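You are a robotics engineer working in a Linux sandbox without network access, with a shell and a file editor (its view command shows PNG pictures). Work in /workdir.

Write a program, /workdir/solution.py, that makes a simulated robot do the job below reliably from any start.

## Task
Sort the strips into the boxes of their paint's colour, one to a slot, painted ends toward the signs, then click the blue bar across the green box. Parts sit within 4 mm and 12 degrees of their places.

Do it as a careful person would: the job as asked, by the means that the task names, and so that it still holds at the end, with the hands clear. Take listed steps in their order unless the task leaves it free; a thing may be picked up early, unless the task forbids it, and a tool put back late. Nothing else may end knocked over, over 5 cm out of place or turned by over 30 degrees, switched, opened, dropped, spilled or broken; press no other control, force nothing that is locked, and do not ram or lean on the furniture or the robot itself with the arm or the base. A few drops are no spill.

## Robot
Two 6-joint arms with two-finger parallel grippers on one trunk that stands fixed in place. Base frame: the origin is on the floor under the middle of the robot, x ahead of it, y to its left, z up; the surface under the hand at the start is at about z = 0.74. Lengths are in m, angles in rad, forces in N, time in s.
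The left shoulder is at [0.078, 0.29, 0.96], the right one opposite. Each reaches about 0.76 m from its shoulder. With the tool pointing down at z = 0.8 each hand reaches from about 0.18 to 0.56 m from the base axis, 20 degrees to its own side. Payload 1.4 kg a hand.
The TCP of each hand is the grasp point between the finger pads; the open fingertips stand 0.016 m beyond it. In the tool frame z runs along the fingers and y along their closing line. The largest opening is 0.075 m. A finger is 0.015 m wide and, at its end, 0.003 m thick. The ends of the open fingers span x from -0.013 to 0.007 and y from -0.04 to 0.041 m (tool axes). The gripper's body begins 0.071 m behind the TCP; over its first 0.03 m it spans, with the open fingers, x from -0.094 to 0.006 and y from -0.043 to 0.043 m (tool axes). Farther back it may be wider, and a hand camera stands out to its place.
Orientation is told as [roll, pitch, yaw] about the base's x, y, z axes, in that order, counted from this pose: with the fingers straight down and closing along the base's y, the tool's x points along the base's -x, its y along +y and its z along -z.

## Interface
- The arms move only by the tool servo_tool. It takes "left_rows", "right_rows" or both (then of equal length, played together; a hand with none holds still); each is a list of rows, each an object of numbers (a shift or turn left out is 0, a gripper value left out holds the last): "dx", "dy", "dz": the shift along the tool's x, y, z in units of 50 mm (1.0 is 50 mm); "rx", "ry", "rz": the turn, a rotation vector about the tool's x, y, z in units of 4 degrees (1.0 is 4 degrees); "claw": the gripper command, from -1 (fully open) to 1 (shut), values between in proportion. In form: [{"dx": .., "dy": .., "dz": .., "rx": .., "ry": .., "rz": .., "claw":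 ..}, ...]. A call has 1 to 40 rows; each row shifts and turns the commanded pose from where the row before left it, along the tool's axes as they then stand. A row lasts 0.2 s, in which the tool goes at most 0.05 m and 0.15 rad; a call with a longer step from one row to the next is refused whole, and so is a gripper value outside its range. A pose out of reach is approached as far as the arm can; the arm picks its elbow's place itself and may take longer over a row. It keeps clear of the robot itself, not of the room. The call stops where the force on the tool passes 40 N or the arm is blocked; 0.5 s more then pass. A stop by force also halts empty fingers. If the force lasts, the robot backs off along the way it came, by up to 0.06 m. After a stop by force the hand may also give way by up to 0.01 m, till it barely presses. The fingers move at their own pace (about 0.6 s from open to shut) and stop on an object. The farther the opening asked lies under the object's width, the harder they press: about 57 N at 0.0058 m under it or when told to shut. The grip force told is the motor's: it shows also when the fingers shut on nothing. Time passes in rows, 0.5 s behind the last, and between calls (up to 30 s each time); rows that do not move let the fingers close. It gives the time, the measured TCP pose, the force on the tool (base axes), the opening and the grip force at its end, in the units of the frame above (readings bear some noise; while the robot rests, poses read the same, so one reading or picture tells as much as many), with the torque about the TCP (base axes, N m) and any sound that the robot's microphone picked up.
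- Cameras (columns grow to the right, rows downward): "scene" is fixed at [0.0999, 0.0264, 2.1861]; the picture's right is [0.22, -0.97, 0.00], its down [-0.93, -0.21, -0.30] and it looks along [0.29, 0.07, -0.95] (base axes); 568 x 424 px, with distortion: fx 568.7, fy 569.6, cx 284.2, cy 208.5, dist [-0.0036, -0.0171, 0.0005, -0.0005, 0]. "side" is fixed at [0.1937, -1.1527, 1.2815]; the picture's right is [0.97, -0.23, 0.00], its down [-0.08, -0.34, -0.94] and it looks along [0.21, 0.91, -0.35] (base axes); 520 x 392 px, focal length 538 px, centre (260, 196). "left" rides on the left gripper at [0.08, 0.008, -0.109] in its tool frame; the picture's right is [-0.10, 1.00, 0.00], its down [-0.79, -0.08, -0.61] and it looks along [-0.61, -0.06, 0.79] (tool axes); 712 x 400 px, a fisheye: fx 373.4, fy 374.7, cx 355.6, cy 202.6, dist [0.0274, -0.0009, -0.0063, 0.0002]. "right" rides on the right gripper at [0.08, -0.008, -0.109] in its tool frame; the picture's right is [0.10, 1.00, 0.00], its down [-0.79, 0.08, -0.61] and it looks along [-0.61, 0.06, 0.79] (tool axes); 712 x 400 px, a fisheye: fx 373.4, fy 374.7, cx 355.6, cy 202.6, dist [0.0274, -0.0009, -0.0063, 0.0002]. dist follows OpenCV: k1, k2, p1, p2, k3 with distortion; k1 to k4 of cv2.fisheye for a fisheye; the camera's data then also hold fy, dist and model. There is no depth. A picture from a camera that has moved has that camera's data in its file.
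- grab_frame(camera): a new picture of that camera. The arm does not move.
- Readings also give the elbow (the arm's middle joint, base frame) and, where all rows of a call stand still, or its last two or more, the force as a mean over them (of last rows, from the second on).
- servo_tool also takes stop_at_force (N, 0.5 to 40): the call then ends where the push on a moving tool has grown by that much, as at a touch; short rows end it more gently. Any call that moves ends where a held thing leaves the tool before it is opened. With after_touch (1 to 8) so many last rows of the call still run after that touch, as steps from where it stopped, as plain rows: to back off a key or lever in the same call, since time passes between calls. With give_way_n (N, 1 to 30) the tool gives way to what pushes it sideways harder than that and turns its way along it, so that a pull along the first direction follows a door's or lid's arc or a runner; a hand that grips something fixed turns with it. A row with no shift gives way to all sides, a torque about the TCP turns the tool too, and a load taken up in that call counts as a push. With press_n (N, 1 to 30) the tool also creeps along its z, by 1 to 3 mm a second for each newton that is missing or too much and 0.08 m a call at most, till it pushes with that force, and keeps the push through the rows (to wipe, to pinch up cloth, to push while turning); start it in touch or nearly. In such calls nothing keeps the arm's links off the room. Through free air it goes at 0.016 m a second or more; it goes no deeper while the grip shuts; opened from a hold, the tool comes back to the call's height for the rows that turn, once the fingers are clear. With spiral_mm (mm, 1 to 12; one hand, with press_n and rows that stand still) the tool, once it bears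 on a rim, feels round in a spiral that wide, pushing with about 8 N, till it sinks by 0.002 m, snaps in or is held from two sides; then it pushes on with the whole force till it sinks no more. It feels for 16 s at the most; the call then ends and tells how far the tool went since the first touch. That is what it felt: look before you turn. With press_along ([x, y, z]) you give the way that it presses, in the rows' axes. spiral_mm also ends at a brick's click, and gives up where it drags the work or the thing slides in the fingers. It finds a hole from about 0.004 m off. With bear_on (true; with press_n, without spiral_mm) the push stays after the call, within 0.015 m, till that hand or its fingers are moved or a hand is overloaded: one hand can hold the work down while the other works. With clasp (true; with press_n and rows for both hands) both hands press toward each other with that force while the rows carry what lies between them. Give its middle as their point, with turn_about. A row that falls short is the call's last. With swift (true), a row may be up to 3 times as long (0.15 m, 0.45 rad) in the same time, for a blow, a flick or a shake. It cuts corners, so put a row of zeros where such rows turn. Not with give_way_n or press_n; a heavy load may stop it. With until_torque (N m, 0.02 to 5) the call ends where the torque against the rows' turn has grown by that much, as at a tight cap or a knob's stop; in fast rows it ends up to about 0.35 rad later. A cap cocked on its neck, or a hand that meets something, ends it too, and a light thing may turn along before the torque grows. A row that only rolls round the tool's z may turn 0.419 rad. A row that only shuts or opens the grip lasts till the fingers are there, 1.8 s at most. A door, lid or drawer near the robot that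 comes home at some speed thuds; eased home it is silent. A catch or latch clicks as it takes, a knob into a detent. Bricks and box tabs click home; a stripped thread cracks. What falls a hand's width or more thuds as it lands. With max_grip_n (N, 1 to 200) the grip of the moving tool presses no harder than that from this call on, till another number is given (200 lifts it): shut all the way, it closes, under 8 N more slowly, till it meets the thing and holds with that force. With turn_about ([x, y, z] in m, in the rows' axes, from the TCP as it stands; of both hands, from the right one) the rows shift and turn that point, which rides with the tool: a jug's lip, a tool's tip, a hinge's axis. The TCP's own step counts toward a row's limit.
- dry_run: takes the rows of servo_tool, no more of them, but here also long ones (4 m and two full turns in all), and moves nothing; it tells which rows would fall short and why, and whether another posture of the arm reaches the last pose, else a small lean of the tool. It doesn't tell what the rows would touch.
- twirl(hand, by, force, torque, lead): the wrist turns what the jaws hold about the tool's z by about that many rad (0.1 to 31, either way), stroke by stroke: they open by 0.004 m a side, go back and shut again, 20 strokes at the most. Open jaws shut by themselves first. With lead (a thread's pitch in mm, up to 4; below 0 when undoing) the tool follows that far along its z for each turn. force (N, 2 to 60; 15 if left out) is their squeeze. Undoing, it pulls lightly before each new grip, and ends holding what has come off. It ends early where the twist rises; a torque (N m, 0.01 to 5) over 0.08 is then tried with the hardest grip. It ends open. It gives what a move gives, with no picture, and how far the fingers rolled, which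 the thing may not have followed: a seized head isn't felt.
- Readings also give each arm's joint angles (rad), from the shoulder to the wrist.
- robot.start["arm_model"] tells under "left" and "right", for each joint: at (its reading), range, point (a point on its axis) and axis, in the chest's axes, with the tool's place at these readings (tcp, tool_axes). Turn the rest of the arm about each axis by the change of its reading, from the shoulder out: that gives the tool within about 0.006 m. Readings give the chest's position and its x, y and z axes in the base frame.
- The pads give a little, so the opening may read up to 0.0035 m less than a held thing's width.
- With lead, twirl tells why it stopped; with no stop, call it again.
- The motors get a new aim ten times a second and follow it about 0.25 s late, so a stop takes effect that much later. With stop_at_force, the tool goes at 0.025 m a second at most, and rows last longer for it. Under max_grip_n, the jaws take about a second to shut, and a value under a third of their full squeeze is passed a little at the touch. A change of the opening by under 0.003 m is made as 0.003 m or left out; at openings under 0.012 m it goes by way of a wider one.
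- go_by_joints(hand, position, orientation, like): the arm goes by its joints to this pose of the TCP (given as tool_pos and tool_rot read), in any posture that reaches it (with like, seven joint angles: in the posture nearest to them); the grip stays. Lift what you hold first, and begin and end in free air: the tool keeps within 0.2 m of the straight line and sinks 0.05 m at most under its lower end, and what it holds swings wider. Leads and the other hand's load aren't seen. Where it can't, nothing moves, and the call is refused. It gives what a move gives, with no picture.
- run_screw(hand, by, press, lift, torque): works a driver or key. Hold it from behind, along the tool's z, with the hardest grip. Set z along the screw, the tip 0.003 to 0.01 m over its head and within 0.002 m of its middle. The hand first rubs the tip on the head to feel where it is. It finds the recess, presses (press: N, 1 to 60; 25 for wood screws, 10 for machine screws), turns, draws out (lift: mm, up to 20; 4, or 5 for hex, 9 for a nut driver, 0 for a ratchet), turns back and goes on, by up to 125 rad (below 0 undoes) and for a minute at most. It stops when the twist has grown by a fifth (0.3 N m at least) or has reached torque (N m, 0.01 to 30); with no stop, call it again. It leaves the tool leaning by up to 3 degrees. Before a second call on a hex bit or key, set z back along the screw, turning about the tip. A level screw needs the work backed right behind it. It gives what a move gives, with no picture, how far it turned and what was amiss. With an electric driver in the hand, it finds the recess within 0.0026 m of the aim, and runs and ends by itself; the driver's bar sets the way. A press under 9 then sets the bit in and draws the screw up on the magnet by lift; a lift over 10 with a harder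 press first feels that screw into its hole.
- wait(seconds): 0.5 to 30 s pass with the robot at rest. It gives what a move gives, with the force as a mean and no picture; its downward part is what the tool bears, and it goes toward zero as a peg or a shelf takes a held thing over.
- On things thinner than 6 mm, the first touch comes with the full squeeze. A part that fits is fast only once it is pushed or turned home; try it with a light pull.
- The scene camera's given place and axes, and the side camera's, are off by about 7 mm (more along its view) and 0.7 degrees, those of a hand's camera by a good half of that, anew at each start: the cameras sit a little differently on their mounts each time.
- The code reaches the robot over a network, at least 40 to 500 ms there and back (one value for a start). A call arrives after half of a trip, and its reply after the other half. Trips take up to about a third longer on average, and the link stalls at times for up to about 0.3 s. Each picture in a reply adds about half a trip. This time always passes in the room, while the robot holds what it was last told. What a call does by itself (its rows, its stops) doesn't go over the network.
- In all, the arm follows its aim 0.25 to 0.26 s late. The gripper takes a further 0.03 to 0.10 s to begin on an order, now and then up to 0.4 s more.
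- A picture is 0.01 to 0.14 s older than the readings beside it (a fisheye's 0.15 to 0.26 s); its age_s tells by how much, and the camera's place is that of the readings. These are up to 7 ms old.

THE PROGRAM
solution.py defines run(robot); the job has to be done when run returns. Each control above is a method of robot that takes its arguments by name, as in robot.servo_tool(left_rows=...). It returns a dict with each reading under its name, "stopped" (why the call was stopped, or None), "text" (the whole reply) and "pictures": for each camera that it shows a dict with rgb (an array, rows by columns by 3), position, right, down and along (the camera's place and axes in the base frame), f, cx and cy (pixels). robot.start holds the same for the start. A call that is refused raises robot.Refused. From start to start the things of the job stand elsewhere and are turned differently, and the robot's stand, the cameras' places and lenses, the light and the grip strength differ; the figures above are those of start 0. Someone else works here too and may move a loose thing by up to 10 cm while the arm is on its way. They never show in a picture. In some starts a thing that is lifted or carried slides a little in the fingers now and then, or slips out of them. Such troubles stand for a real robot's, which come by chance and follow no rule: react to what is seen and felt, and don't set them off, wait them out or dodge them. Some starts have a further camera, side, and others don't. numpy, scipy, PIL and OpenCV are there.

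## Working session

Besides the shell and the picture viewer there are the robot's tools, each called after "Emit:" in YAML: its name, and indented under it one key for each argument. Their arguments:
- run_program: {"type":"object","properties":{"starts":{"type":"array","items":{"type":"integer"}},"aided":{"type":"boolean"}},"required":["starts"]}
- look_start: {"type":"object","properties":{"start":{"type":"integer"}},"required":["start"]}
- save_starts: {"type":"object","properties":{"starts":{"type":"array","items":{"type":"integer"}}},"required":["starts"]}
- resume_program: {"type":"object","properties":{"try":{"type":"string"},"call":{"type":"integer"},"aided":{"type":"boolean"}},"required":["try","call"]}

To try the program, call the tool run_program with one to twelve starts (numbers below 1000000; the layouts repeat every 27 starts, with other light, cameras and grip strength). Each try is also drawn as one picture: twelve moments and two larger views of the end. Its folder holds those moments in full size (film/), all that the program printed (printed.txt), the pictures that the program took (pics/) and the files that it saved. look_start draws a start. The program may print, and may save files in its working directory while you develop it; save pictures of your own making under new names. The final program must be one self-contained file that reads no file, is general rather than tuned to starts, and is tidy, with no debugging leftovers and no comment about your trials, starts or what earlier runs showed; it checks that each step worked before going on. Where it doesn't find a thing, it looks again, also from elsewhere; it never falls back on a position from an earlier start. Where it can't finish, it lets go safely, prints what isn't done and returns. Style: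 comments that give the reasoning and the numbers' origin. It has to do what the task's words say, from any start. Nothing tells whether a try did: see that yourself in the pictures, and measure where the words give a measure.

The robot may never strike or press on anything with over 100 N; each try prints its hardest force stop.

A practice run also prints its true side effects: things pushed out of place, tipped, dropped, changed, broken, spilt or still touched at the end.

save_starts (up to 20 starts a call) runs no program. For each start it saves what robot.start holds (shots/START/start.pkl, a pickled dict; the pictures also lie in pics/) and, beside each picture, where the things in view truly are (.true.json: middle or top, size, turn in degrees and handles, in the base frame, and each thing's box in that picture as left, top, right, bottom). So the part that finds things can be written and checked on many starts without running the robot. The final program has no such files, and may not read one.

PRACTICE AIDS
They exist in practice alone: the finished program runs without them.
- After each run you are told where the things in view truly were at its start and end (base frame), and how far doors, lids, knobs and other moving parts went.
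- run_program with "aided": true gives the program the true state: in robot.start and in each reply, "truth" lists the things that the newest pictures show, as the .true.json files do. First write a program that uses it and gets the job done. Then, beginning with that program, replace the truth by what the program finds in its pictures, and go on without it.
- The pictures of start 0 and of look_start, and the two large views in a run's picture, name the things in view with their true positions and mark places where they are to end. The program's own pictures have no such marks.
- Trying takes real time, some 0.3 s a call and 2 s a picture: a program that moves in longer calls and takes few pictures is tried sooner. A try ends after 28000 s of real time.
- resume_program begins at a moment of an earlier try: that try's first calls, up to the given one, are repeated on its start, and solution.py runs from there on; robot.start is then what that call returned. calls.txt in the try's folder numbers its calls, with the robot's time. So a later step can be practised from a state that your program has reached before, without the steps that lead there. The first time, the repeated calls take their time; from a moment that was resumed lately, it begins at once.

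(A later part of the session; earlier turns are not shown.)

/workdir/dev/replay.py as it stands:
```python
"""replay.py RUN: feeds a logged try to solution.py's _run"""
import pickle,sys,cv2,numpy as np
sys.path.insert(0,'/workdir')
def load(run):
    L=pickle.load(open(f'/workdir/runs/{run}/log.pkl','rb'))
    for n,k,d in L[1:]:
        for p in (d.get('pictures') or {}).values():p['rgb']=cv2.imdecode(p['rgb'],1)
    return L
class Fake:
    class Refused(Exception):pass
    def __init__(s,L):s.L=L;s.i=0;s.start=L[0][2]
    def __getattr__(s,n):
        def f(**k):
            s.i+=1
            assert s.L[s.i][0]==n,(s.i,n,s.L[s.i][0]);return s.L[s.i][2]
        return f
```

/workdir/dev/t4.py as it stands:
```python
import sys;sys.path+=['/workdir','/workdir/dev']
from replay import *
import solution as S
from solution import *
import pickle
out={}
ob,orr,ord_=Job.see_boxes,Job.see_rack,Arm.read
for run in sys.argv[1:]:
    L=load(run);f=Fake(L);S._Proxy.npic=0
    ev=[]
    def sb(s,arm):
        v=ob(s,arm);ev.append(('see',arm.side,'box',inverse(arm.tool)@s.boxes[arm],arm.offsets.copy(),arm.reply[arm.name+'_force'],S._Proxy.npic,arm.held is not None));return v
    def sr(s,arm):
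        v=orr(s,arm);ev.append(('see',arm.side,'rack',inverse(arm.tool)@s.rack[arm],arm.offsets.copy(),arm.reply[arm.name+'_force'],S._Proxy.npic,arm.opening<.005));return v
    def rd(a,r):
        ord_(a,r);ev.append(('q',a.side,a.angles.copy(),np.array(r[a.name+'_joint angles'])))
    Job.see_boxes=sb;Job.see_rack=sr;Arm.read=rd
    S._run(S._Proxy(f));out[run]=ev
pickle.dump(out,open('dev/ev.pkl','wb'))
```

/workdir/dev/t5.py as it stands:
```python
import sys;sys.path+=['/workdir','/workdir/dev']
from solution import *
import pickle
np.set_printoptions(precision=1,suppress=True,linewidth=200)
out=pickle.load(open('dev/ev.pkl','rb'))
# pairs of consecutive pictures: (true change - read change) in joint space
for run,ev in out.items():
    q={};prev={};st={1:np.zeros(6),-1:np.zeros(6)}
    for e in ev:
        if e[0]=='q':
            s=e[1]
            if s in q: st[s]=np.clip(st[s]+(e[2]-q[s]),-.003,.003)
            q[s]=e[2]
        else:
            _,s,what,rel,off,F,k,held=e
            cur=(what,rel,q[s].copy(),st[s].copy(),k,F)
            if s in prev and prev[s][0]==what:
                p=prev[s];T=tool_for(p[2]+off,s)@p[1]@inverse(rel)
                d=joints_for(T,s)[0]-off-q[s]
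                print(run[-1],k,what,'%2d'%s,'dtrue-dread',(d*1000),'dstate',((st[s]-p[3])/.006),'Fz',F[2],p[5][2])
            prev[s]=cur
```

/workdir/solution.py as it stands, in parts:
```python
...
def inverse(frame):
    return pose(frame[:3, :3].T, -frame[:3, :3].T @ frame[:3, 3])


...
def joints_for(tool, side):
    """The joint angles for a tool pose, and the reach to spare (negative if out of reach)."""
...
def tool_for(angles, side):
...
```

```bash
cd /workdir && sed -i 's/^    S._run(S._Proxy(f));out\[run\]=ev/    try: S._run(S._Proxy(f))\n    except AssertionError as x: print(run,x)\n    out[run]=ev/' dev/t4.py && python dev/t4.py 007_start0 007_start2 007_start5 && python dev/t5.py
```

```text
007_start0 (64, 'servo_tool', 'grab_frame')
0 11 rack  1 dtrue-dread [ -4.3  11.7 -14.8  10.2  -2.9  -3.6] dstate [ 0.7 -0.6  0.8  0.   1.   0.8] Fz 0.1 1.4
0 13 box  1 dtrue-dread [ 3.2 -0.1 -4.   3.9  1.6  0.8] dstate [ 0.3  1.   0.   0.   0.  -0.1] Fz 1.0 0.3
0 14 box  1 dtrue-dread [ 1.8  3.1  2.6 -3.7 -1.9 -0.7] dstate [-0.3 -1.   0.   0.   0.  -0.6] Fz -1.6 1.0
0 15 box  1 dtrue-dread [-0.6 -3.  -1.9  2.1  1.8 -0.5] dstate [ 0.1  1.   0.   0.  -0.4  0.4] Fz 2.0 -1.6
0 16 box  1 dtrue-dread [-3.4  1.6  3.3 -4.   1.8  0.2] dstate [ 0.6 -1.  -1.   1.  -0.5  0. ] Fz -2.7 2.0
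0 18 rack  1 dtrue-dread [-0.9  1.6 -4.7  5.   0.5 -1. ] dstate [-1.  -0.3  1.  -1.   0.   0.2] Fz 1.2 0.5
0 20 box  1 dtrue-dread [-1.4  1.2 -3.7  2.7  2.6  0.9] dstate [ 1.  0.  1.  0. -1. -1.] Fz 0.1 -0.2
0 21 box  1 dtrue-dread [ 5.8  2.1  3.4 -4.4 -3.7 -2.9] dstate [-1. -1.  0.  0.  1.  1.] Fz -1.0 0.1
2 11 rack  1 dtrue-dread [ 0.3  6.8 -5.7  0.6 -7.  -3.1] dstate [ 0.6 -1.   0.   0.   1.  -0.2] Fz 0.0 0.8
2 13 box  1 dtrue-dread [ 0.6 -1.4  1.3 -4.   1.1 -4.3] dstate [ 1.  0.  1. -1. -1.  0.] Fz 0.9 1.2
2 14 box  1 dtrue-dread [ 4.2  0.5 -2.7  5.6 -2.5  1.7] dstate [-0.8 -1.   0.   0.   1.   0. ] Fz 5.9 0.9
2 15 box  1 dtrue-dread [-1.5 -2.3  0.9 -2.4  0.9 -0.2] dstate [-0.2  1.   0.   0.   0.  -0.4] Fz 5.3 5.9
2 16 box  1 dtrue-dread [ 2.   6.   1.2 -3.1 -0.9 -0.8] dstate [ 0.  -1.  -1.   1.   0.   0.2] Fz -1.1 5.3
2 18 rack  1 dtrue-dread [-2.   6.  -4.4  3.6 -1.4 -1. ] dstate [ 0.   0.  -0.1  0.   0.   0. ] Fz -0.2 0.5
2 20 box  1 dtrue-dread [ 1.2  5.  -7.3  2.6 -0.5 -0.1] dstate [ 0.7  0.   1.  -1.  -1.  -1. ] Fz -0.2 -0.6
2 21 box  1 dtrue-dread [ 4.4 -0.5  5.3 -2.2 -2.9 -0.3] dstate [-0.7 -1.   0.   0.   1.   0.1] Fz -1.9 -0.2
2 22 box  1 dtrue-dread [-5.4 -3.7  1.2 -2.4  1.8 -1.1] dstate [ 0.9  1.   0.   0.  -0.3  0. ] Fz 0.9 -1.9
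2 23 box  1 dtrue-dread [ 1.5  4.7 -3.1  0.1 -1.1 -0.3] dstate [ 0.1 -1.  -1.   1.   0.2  0.2] Fz -1.4 0.9
2 25 rack  1 dtrue-dread [-1.6  1.6 -1.3 -0.6  0.6 -0.4] dstate [-0.7  1.  -0.1  0.2  0.4  0.2] Fz -0.2 1.3
2 27 box  1 dtrue-dread [ 2.9  1.2 -2.7  0.5 -0.2  0.1] dstate [ 0.5  0.   1.  -1.  -0.8 -1. ] Fz 1.0 -0.2
2 28 box  1 dtrue-dread [ 1.8  0.3 -0.1  1.3 -0.5 -0.8] dstate [-0.5 -1.   0.   0.   0.8  0. ] Fz 5.5 1.0
2 29 box  1 dtrue-dread [-1.7 -2.2  1.5  0.4  2.2  1.1] dstate [ 0.2  1.   0.   0.  -0.4 -0. ] Fz 4.6 5.5
2 30 box  1 dtrue-dread [ 1.2  3.8  0.3 -4.8 -1.7  0.5] dstate [-0.2 -1.  -1.   1.   0.1  0. ] Fz -1.0 4.6
2 32 rack -1 dtrue-dread [-2.8  1.2 -0.5  1.3 -1.7 -2.1] dstate [ 0.  -0.1  0.   0.   0.9  0. ] Fz 3.7 1.0
2 34 box -1 dtrue-dread [ 1.3  0.5 -2.5  0.4 -2.5  1.2] dstate [-1.   0.   1.  -1.   1.   0.6] Fz 0.2 0.4
2 35 box -1 dtrue-dread [-4.6  2.6  1.4  0.1  3.3  1.4] dstate [ 1.  -1.   0.   0.  -1.  -0.4] Fz -1.3 0.2
2 36 box -1 dtrue-dread [-0.6 -3.4  1.   0.1  1.  -1.4] dstate [ 0.   1.   0.   0.   0.  -0.2] Fz 0.3 -1.3
2 37 box -1 dtrue-dread [ 0.6  4.9 -2.  -2.4 -1.  -0.6] dstate [ 0.  -1.  -1.   1.   0.   0.1] Fz -1.7 0.3
2 39 rack -1 dtrue-dread [ 0.   1.2  0.  -0.5  1.3  0.9] dstate [ 0.1  1.   0.   0.  -0.  -0.1] Fz 0.8 0.6
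2 41 box -1 dtrue-dread [-2.   0.  -2.4  1.3 -2.4 -2.4] dstate [-0.6  0.   0.1  0.   1.   1. ] Fz 1.3 0.9
2 42 box -1 dtrue-dread [-2.9  1.   0.1  0.9  3.9  1.8] dstate [ 0.6 -1.   0.9  0.  -1.  -1. ] Fz 4.5 1.3
2 43 box -1 dtrue-dread [ 0.6 -8.1  1.2 -0.1 -5.6 -1.3] dstate [-0.   1.   0.   0.   0.5  0.9] Fz 23.0 4.5
2 44 box -1 dtrue-dread [-0.8  9.8 -1.7 -1.9  0.9 -0.5] dstate [ 0.  -1.  -1.   1.   0.5  0.1] Fz -2.1 23.0
5 11 rack  1 dtrue-dread [-2.5  3.2 -0.3 -3.7 -1.1  2.9] dstate [ 0.  -0.3 -1.   0.8  0.  -0.3] Fz 0.0 2.6
5 13 box  1 dtrue-dread [-2.7  0.9 -0.9 -1.8  1.3  0.4] dstate [ 0.7  1.   0.   0.   0.  -0.1] Fz 1.6 -0.6
5 14 box  1 dtrue-dread [ 2.5  1.1 -0.1  0.6  0.3 -1.6] dstate [-0.1 -1.   0.   0.   0.   0.1] Fz 5.0 1.6
5 15 box  1 dtrue-dread [ 2.2 -2.5  0.1 -2.   0.7  3.8] dstate [-0.6  1.   0.   0.  -0.3 -0.8] Fz 4.9 5.0
5 16 box  1 dtrue-dread [-1.5  4.8  0.2 -2.6  1.  -1. ] dstate [ 0.3 -1.  -1.   1.  -0.2 -0.2] Fz -1.4 4.9
5 18 rack  1 dtrue-dread [-1.9  2.9 -2.3 -1.1 -2.7 -1.4] dstate [-0.2 -0.9  1.   0.   0.3  0.1] Fz -0.5 2.1
5 20 box  1 dtrue-dread [-0.3  0.5 -2.2  2.4  0.6 -1. ] dstate [ 1.   0.   1.  -1.  -1.  -0.6] Fz 0.8 0.9
5 21 box  1 dtrue-dread [ 5.3  3.9 -0.4 -0.2 -2.4  0.8] dstate [-1.  -1.   0.   0.   1.   0.6] Fz -1.6 0.8
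5 22 box  1 dtrue-dread [-0.9 -4.3  1.  -0.7  0.8  1.5] dstate [ 0.   1.   0.   0.   0.  -0.9] Fz 1.2 -1.6
5 23 box  1 dtrue-dread [-0.2  2.5  2.1 -5.7 -0.4 -1.2] dstate [ 0.1 -1.  -1.   1.   0.  -0.1] Fz -2.6 1.2
5 25 rack  1 dtrue-dread [-1.1  0.7 -0.3 -4.3 -1.  -0.9] dstate [-0.2  0.8 -0.2  0.2  0.   0.5] Fz 0.3 0.6
5 27 box  1 dtrue-dread [-0.1  0.  -0.4 -0.8 -0.8 -1.9] dstate [1. 0. 1. 0. 0. 0.] Fz 0.1 0.2
5 28 box  1 dtrue-dread [ 2.8  0.9  0.1  0.2 -0.5  2.3] dstate [-0.5 -1.   0.   0.   0.  -0.4] Fz 4.3 0.1
5 29 box  1 dtrue-dread [-1.2 -1.6 -1.3 -1.1  4.2 -0.2] dstate [ 0.1  1.   0.   0.  -0.7 -0.6] Fz 5.0 4.3
5 30 box  1 dtrue-dread [-2.2  3.3  2.6 -3.3  0.1  0.4] dstate [ 0.3 -1.  -1.   1.   0.1  0. ] Fz -2.0 5.0
5 32 rack -1 dtrue-dread [ 0.6 -0.2 -0.6  0.3 -1.7 -3.2] dstate [-0.9  0.  -1.   0.7  0.   0.9] Fz 0.2 1.8
5 34 box -1 dtrue-dread [-0.6  2.6 -0.9  0.3  1.3  0.6] dstate [-0.6  0.   1.  -1.   0.2  0.9] Fz 1.6 -0.7
5 35 box -1 dtrue-dread [-3.8  1.  -1.7  0.1 -2.4  1.7] dstate [ 0.6 -1.   0.   0.  -0.2 -0.5] Fz 2.0 1.6
5 36 box -1 dtrue-dread [ 5.   0.5 -6.7  4.4  1.4 -0.3] dstate [-0.8  1.   0.   0.   0.2 -0.3] Fz 4.4 2.0
5 37 box -1 dtrue-dread [-1.   3.3  2.2 -5.2  0.7 -0.1] dstate [ 0.2 -1.  -1.   1.  -0.2 -0.1] Fz -1.1 4.4
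5 39 rack -1 dtrue-dread [ 1.3  0.7 -1.2 -0.4  0.1 -0.4] dstate [ 0.   1.  -0.3  0.  -0.4  0. ] Fz 2.3 1.0
5 41 box -1 dtrue-dread [-0.8  3.3 -3.6 -1.  -0.4  0.4] dstate [-0.7  0.   1.  -1.   0.7  0.7] Fz 0.5 1.0
5 42 box -1 dtrue-dread [-4.8  0.   1.2 -0.1  4.1  0.9] dstate [ 0.7 -1.   0.   0.  -0.7 -0.1] Fz 3.8 0.5
5 43 box -1 dtrue-dread [ 3.3 -2.9  0.2  1.1 -6.4 -0.8] dstate [-0.5  1.   0.   0.   0.7  0. ] Fz 4.5 3.8
5 44 box -1 dtrue-dread [ 2.9  4.1  0.8 -2.5  0.4 -0.6] dstate [-0.5 -1.  -1.   1.   0.3  0. ] Fz -1.7 4.5
```

```bash
cd /workdir && sed -i "s/ev.append(('q',a.side,a.angles.copy(),np.array(r\[a.name+'_joint angles'\])))/ev.append(('q',a.side,a.angles.copy(),joints_for(getattr(a,'aim',a.reading),a.side)[0]))/" dev/t4.py && python dev/t4.py 007_start0 007_start2 007_start5 && cat > dev/t5.py <<'E'
import sys;sys.path+=['/workdir','/workdir/dev']
from solution import *
import pickle
np.set_printoptions(precision=2,suppress=True,linewidth=200)
out=pickle.load(open('dev/ev.pkl','rb'))
def data(w):
  D=[];X=[];A=[];FF=[];Q=[]
  for run,ev in out.items():
    q={};prev={};st={1:np.zeros(6),-1:np.zeros(6)};aim={}
    for e in ev:
        if e[0]=='q':
            s=e[1]
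            if s in q: st[s]=np.clip(st[s]+(e[2]-q[s]),-w,w)
            q[s]=e[2];aim[s]=e[3]
        else:
            _,s,what,rel,off,F,k,held=e
            cur=(what,rel,q[s].copy(),st[s].copy(),k,F,aim[s]-q[s])
            if s in prev and prev[s][0]==what:
                p=prev[s];T=tool_for(p[2]+off,s)@p[1]@inverse(rel)
                d=joints_for(T,s)[0]-off-q[s]
                D.append(d*1000);X.append((st[s]-p[3])/w);A.append((cur[6]-p[6])*1000);FF.append(max(F[2],p[5][2]));Q.append(q[s]-p[2])
            prev[s]=cur
  return map(np.array,(D,X,A,FF,Q))
for w in (.001,.002,.003,.005,.008):
  D,X,A,FF,Q=data(w)
  print('w',w)
  for j in range(6):
    r=[]
    for M in (X[:,[j]],A[:,[j]],np.c_[X[:,j],A[:,j]]):
        c=np.linalg.lstsq(M,D[:,j],rcond=None)[0];r.append((c,round(np.std(D[:,j]-M@c),2)))
    print(j,round(D[:,j].std(),2),*r)
E
python dev/t5.py
```

```text
007_start0 (64, 'servo_tool', 'grab_frame')
w 0.001
0 2.57 (array([-1.18]), np.float64(2.12)) (array([-0.25]), np.float64(2.5)) (array([-1.14, -0.15]), np.float64(2.1))
1 3.29 (array([-1.37]), np.float64(2.56)) (array([-0.31]), np.float64(1.87)) (array([-0.08, -0.3 ]), np.float64(1.87))
2 3.06 (array([-0.73]), np.float64(2.87)) (array([-0.09]), np.float64(2.94)) (array([-0.59, -0.05]), np.float64(2.84))
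3 2.9 (array([-1.11]), np.float64(2.58)) (array([-0.06]), np.float64(2.7)) (array([-0.89, -0.03]), np.float64(2.52))
4 2.3 (array([-1.15]), np.float64(1.77)) (array([-0.17]), np.float64(1.52)) (array([-0.62, -0.13]), np.float64(1.35))
5 1.54 (array([-0.73]), np.float64(1.3)) (array([-0.11]), np.float64(1.18)) (array([-0.38, -0.09]), np.float64(1.12))
w 0.002
0 2.57 (array([-1.3]), np.float64(2.04)) (array([-0.25]), np.float64(2.5)) (array([-1.26, -0.1 ]), np.float64(2.03))
1 3.29 (array([-1.37]), np.float64(2.54)) (array([-0.31]), np.float64(1.87)) (array([-0.05, -0.3 ]), np.float64(1.87))
2 3.06 (array([-0.85]), np.float64(2.83)) (array([-0.09]), np.float64(2.94)) (array([-0.73, -0.04]), np.float64(2.8))
3 2.9 (array([-1.1]), np.float64(2.59)) (array([-0.06]), np.float64(2.7)) (array([-0.87, -0.03]), np.float64(2.53))
4 2.3 (array([-1.37]), np.float64(1.6)) (array([-0.17]), np.float64(1.52)) (array([-0.8 , -0.12]), np.float64(1.3))
5 1.54 (array([-0.7]), np.float64(1.33)) (array([-0.11]), np.float64(1.18)) (array([-0.34, -0.09]), np.float64(1.13))
w 0.003
0 2.57 (array([-1.25]), np.float64(2.12)) (array([-0.25]), np.float64(2.5)) (array([-1.21, -0.11]), np.float64(2.11))
1 3.29 (array([-1.33]), np.float64(2.59)) (array([-0.31]), np.float64(1.87)) (array([ 0.02, -0.31]), np.float64(1.87))
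2 3.06 (array([-0.88]), np.float64(2.81)) (array([-0.09]), np.float64(2.94)) (array([-0.77, -0.04]), np.float64(2.79))
3 2.9 (array([-1.12]), np.float64(2.59)) (array([-0.06]), np.float64(2.7)) (array([-0.89, -0.03]), np.float64(2.53))
4 2.3 (array([-1.37]), np.float64(1.65)) (array([-0.17]), np.float64(1.52)) (array([-0.79, -0.12]), np.float64(1.31))
5 1.54 (array([-0.69]), np.float64(1.38)) (array([-0.11]), np.float64(1.18)) (array([-0.33, -0.1 ]), np.float64(1.14))
w 0.005
0 2.57 (array([-1.01]), np.float64(2.31)) (array([-0.25]), np.float64(2.5)) (array([-0.95, -0.15]), np.float64(2.28))
1 3.29 (array([-1.24]), np.float64(2.72)) (array([-0.31]), np.float64(1.87)) (array([ 0.15, -0.33]), np.float64(1.87))
2 3.06 (array([-0.9]), np.float64(2.81)) (array([-0.09]), np.float64(2.94)) (array([-0.79, -0.04]), np.float64(2.79))
3 2.9 (array([-1.13]), np.float64(2.6)) (array([-0.06]), np.float64(2.7)) (array([-0.89, -0.03]), np.float64(2.54))
4 2.3 (array([-1.36]), np.float64(1.78)) (array([-0.17]), np.float64(1.52)) (array([-0.74, -0.13]), np.float64(1.35))
5 1.54 (array([-0.56]), np.float64(1.48)) (array([-0.11]), np.float64(1.18)) (array([-0.29, -0.11]), np.float64(1.16))
w 0.008
0 2.57 (array([-0.84]), np.float64(2.44)) (array([-0.25]), np.float64(2.5)) (array([-0.76, -0.19]), np.float64(2.4))
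1 3.29 (array([-1.14]), np.float64(2.84)) (array([-0.31]), np.float64(1.87)) (array([ 0.22, -0.34]), np.float64(1.86))
2 3.06 (array([-0.87]), np.float64(2.86)) (array([-0.09]), np.float64(2.94)) (array([-0.74, -0.04]), np.float64(2.83))
3 2.9 (array([-1.16]), np.float64(2.59)) (array([-0.06]), np.float64(2.7)) (array([-0.92, -0.03]), np.float64(2.53))
4 2.3 (array([-1.28]), np.float64(1.91)) (array([-0.17]), np.float64(1.52)) (array([-0.67, -0.14]), np.float64(1.39))
5 1.54 (array([-0.38]), np.float64(1.53)) (array([-0.11]), np.float64(1.18)) (array([-0.45, -0.11]), np.float64(1.16))
```

```bash
cd /workdir && cat >> dev/t5.py <<'E'
print()
rows=[]
for run,ev in out.items():
    q={};aim={};hist={1:[],-1:[]};prev={}
    for e in ev:
        if e[0]=='q':
            s=e[1];q[s]=e[2];aim[s]=e[3]
            if not hist[s] or abs(hist[s][-1][0]-q[s][0])>1e-9: hist[s].append((q[s][0],aim[s][0]))
        else:
            _,s,what,rel,off,F,k,held=e
            if what!='box':prev.pop(s,None);continue
            if s not in prev: prev[s]=tool_for(q[s]+off,s)@rel;print()
            d=joints_for(prev[s]@inverse(rel),s)[0]-off-q[s]
            print(run[-1],k,'e1 %5.1f'%(d[0]*1000),'aim-read %5.1f'%((aim[s]-q[s])[0]*1000),'last steps',(np.diff(np.array(hist[s])[-5:,0])*1000).round(1),'Fy',F[1])
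E
python dev/t5.py | sed -n '37,200p'
```

```text
0 12 e1  -0.0 aim-read   4.4 last steps [   0.5   -1.3   -1.1 -662.6] Fy 0.8
0 13 e1   3.2 aim-read   2.1 last steps [  -1.1 -662.6   18.3   -4.3] Fy -0.3
0 14 e1   5.1 aim-read  -0.4 last steps [18.3 -4.3  1.3 -3.6] Fy -0.4
0 15 e1   4.4 aim-read   3.0 last steps [ 1.3 -3.6 -3.3  0.9] Fy -0.3
0 16 e1   1.0 aim-read   0.8 last steps [-3.3  0.9  1.7  1.9] Fy 0.7

0 19 e1   0.0 aim-read   0.7 last steps [    0.2     0.6     0.2 -1036.9] Fy 2.0
0 20 e1  -1.4 aim-read  -2.8 last steps [    0.2 -1036.9    20.      2.2] Fy -0.4
0 21 e1   4.5 aim-read  -3.3 last steps [  3.1  -0.6  -0.9 -10.1] Fy -2.3

2 12 e1   0.0 aim-read  -1.0 last steps [   0.6   -0.4   -5.5 -589.1] Fy -0.3
2 13 e1   0.6 aim-read  -0.7 last steps [  -5.5 -589.1    9.3    1.9] Fy -0.6
2 14 e1   5.0 aim-read  -1.6 last steps [ 1.9  0.1 -1.1 -3.6] Fy -0.4
2 15 e1   3.5 aim-read  -1.7 last steps [-3.6 -4.  -0.6 -1.1] Fy -0.1
2 16 e1   5.4 aim-read  -0.8 last steps [-0.6 -1.1  0.2 -1.7] Fy 0.6

2 19 e1  -0.0 aim-read  -0.5 last steps [   2.1    0.6   -1.8 -931.1] Fy 2.3
2 20 e1   1.2 aim-read  -0.7 last steps [  -1.8 -931.1   21.4   -1.5] Fy -0.1
2 21 e1   5.6 aim-read  -2.2 last steps [ 21.4  -1.5   3.6 -12.2] Fy -0.4
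2 22 e1   0.2 aim-read  -3.5 last steps [ 1.  -0.8 -1.3  5.3] Fy 0.1
2 23 e1   1.7 aim-read  -0.8 last steps [-1.3  5.3 -0.4  1.4] Fy -0.8

2 26 e1   0.0 aim-read   1.9 last steps [  -1.4   -0.5   -2.2 -440.6] Fy 1.0
2 27 e1   2.9 aim-read  -0.7 last steps [  -2.2 -440.6   14.5   -3. ] Fy -0.7
2 28 e1   4.7 aim-read  -1.1 last steps [-3.   3.2 -3.7 -5.7] Fy -0.8
2 29 e1   3.0 aim-read  -1.2 last steps [ 2.2  0.2  1.8 -2.8] Fy 0.3
2 30 e1   4.1 aim-read  -2.4 last steps [ 1.8 -2.8 -1.2 -0.1] Fy -0.1

2 33 e1  -0.0 aim-read  -2.9 last steps [  0.6  -0.3   0.4 556.3] Fy -2.3
2 34 e1   1.3 aim-read  -2.9 last steps [  0.4 556.3 -20.5  -1.3] Fy -1.9
2 35 e1  -3.3 aim-read  -0.5 last steps [-7.   2.2 -0.7 13.5] Fy 1.4
2 36 e1  -3.9 aim-read  -0.8 last steps [13.5  4.6  0.6  0.8] Fy -0.9
2 37 e1  -3.3 aim-read  -0.3 last steps [0.6 0.8 0.2 0. ] Fy 1.3

2 40 e1   0.0 aim-read  -1.2 last steps [  0.7  -0.4   1.  435. ] Fy -0.5
2 41 e1  -2.0 aim-read  -3.3 last steps [  1.  435.  -18.8   2.5] Fy -0.3
2 42 e1  -4.9 aim-read  -1.8 last steps [-18.8   2.5  -3.7  11.1] Fy 0.1
2 43 e1  -4.2 aim-read  -3.9 last steps [11.1  5.1  0.3 -0.2] Fy -2.0
2 44 e1  -5.0 aim-read  -3.4 last steps [ 0.3 -0.2  0.8  0.1] Fy -0.2

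5 12 e1  -0.0 aim-read   1.1 last steps [   1.2    0.1   -2.6 -722.5] Fy -0.2
5 13 e1  -2.7 aim-read  -0.5 last steps [  -2.6 -722.5    3.4    0.6] Fy -0.5
5 14 e1  -0.1 aim-read  -0.7 last steps [ 0.6 -1.   4.2 -2.7] Fy 0.3
5 15 e1   2.2 aim-read   1.5 last steps [-0.3 -0.8  1.2 -2.1] Fy 0.4
5 16 e1   0.6 aim-read  -2.1 last steps [ 1.2 -2.1 -0.3  1.9] Fy 0.0

5 19 e1  -0.0 aim-read  -0.1 last steps [    1.2     1.1    -0.1 -1118.3] Fy 0.9
5 20 e1  -0.3 aim-read   2.3 last steps [   -0.1 -1118.3    17.7     1.6] Fy 0.8
5 21 e1   5.0 aim-read  -3.7 last steps [-1.9  1.9 -1.1 -8.8] Fy -2.5
5 22 e1   4.1 aim-read  -3.9 last steps [-1.1 -8.8 -7.5  0.1] Fy 0.6
5 23 e1   3.9 aim-read  -2.5 last steps [-7.5  0.1  0.   0.3] Fy -0.2

5 26 e1  -0.0 aim-read   4.8 last steps [   1.    -2.    -0.9 -626.8] Fy 0.1
5 27 e1  -0.1 aim-read   1.8 last steps [  -0.9 -626.8   13.7   -0.1] Fy 0.6
5 28 e1   2.7 aim-read  -2.0 last steps [13.7 -0.1  2.2 -2.8] Fy -0.5
5 29 e1   1.5 aim-read  -1.2 last steps [ 1.8 -2.4 -2.1  4.1] Fy -0.1
5 30 e1  -0.8 aim-read  -1.2 last steps [-2.1  4.1  0.8  2. ] Fy 0.4

5 33 e1   0.0 aim-read   1.5 last steps [ -1.7   0.8   0.7 605.4] Fy -4.4
5 34 e1  -0.6 aim-read  -1.3 last steps [  0.7 605.4 -24.5   2.5] Fy 2.7
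5 35 e1  -4.4 aim-read   2.7 last steps [-1.5  0.6 -0.5 16.3] Fy 2.9
5 36 e1   0.5 aim-read   0.5 last steps [ 1.8 -3.1  2.5 -1.6] Fy 0.8
5 37 e1  -0.5 aim-read   0.1 last steps [ 2.5 -1.6  1.8 -0.7] Fy 0.7

5 40 e1  -0.0 aim-read  -0.6 last steps [ -0.1  -2.2   0.6 499.6] Fy -1.0
5 41 e1  -0.8 aim-read  -2.1 last steps [  0.6 499.6 -19.8   1.6] Fy 0.4
5 42 e1  -5.6 aim-read  -0.0 last steps [-1.9 -2.9 -1.4 13.6] Fy 0.5
5 43 e1  -2.3 aim-read   0.5 last steps [ 2.  -1.5  0.7 -2.2] Fy -2.7
5 44 e1   0.7 aim-read   2.3 last steps [ 0.7 -2.2 -0.7 -3.4] Fy 0.6
```

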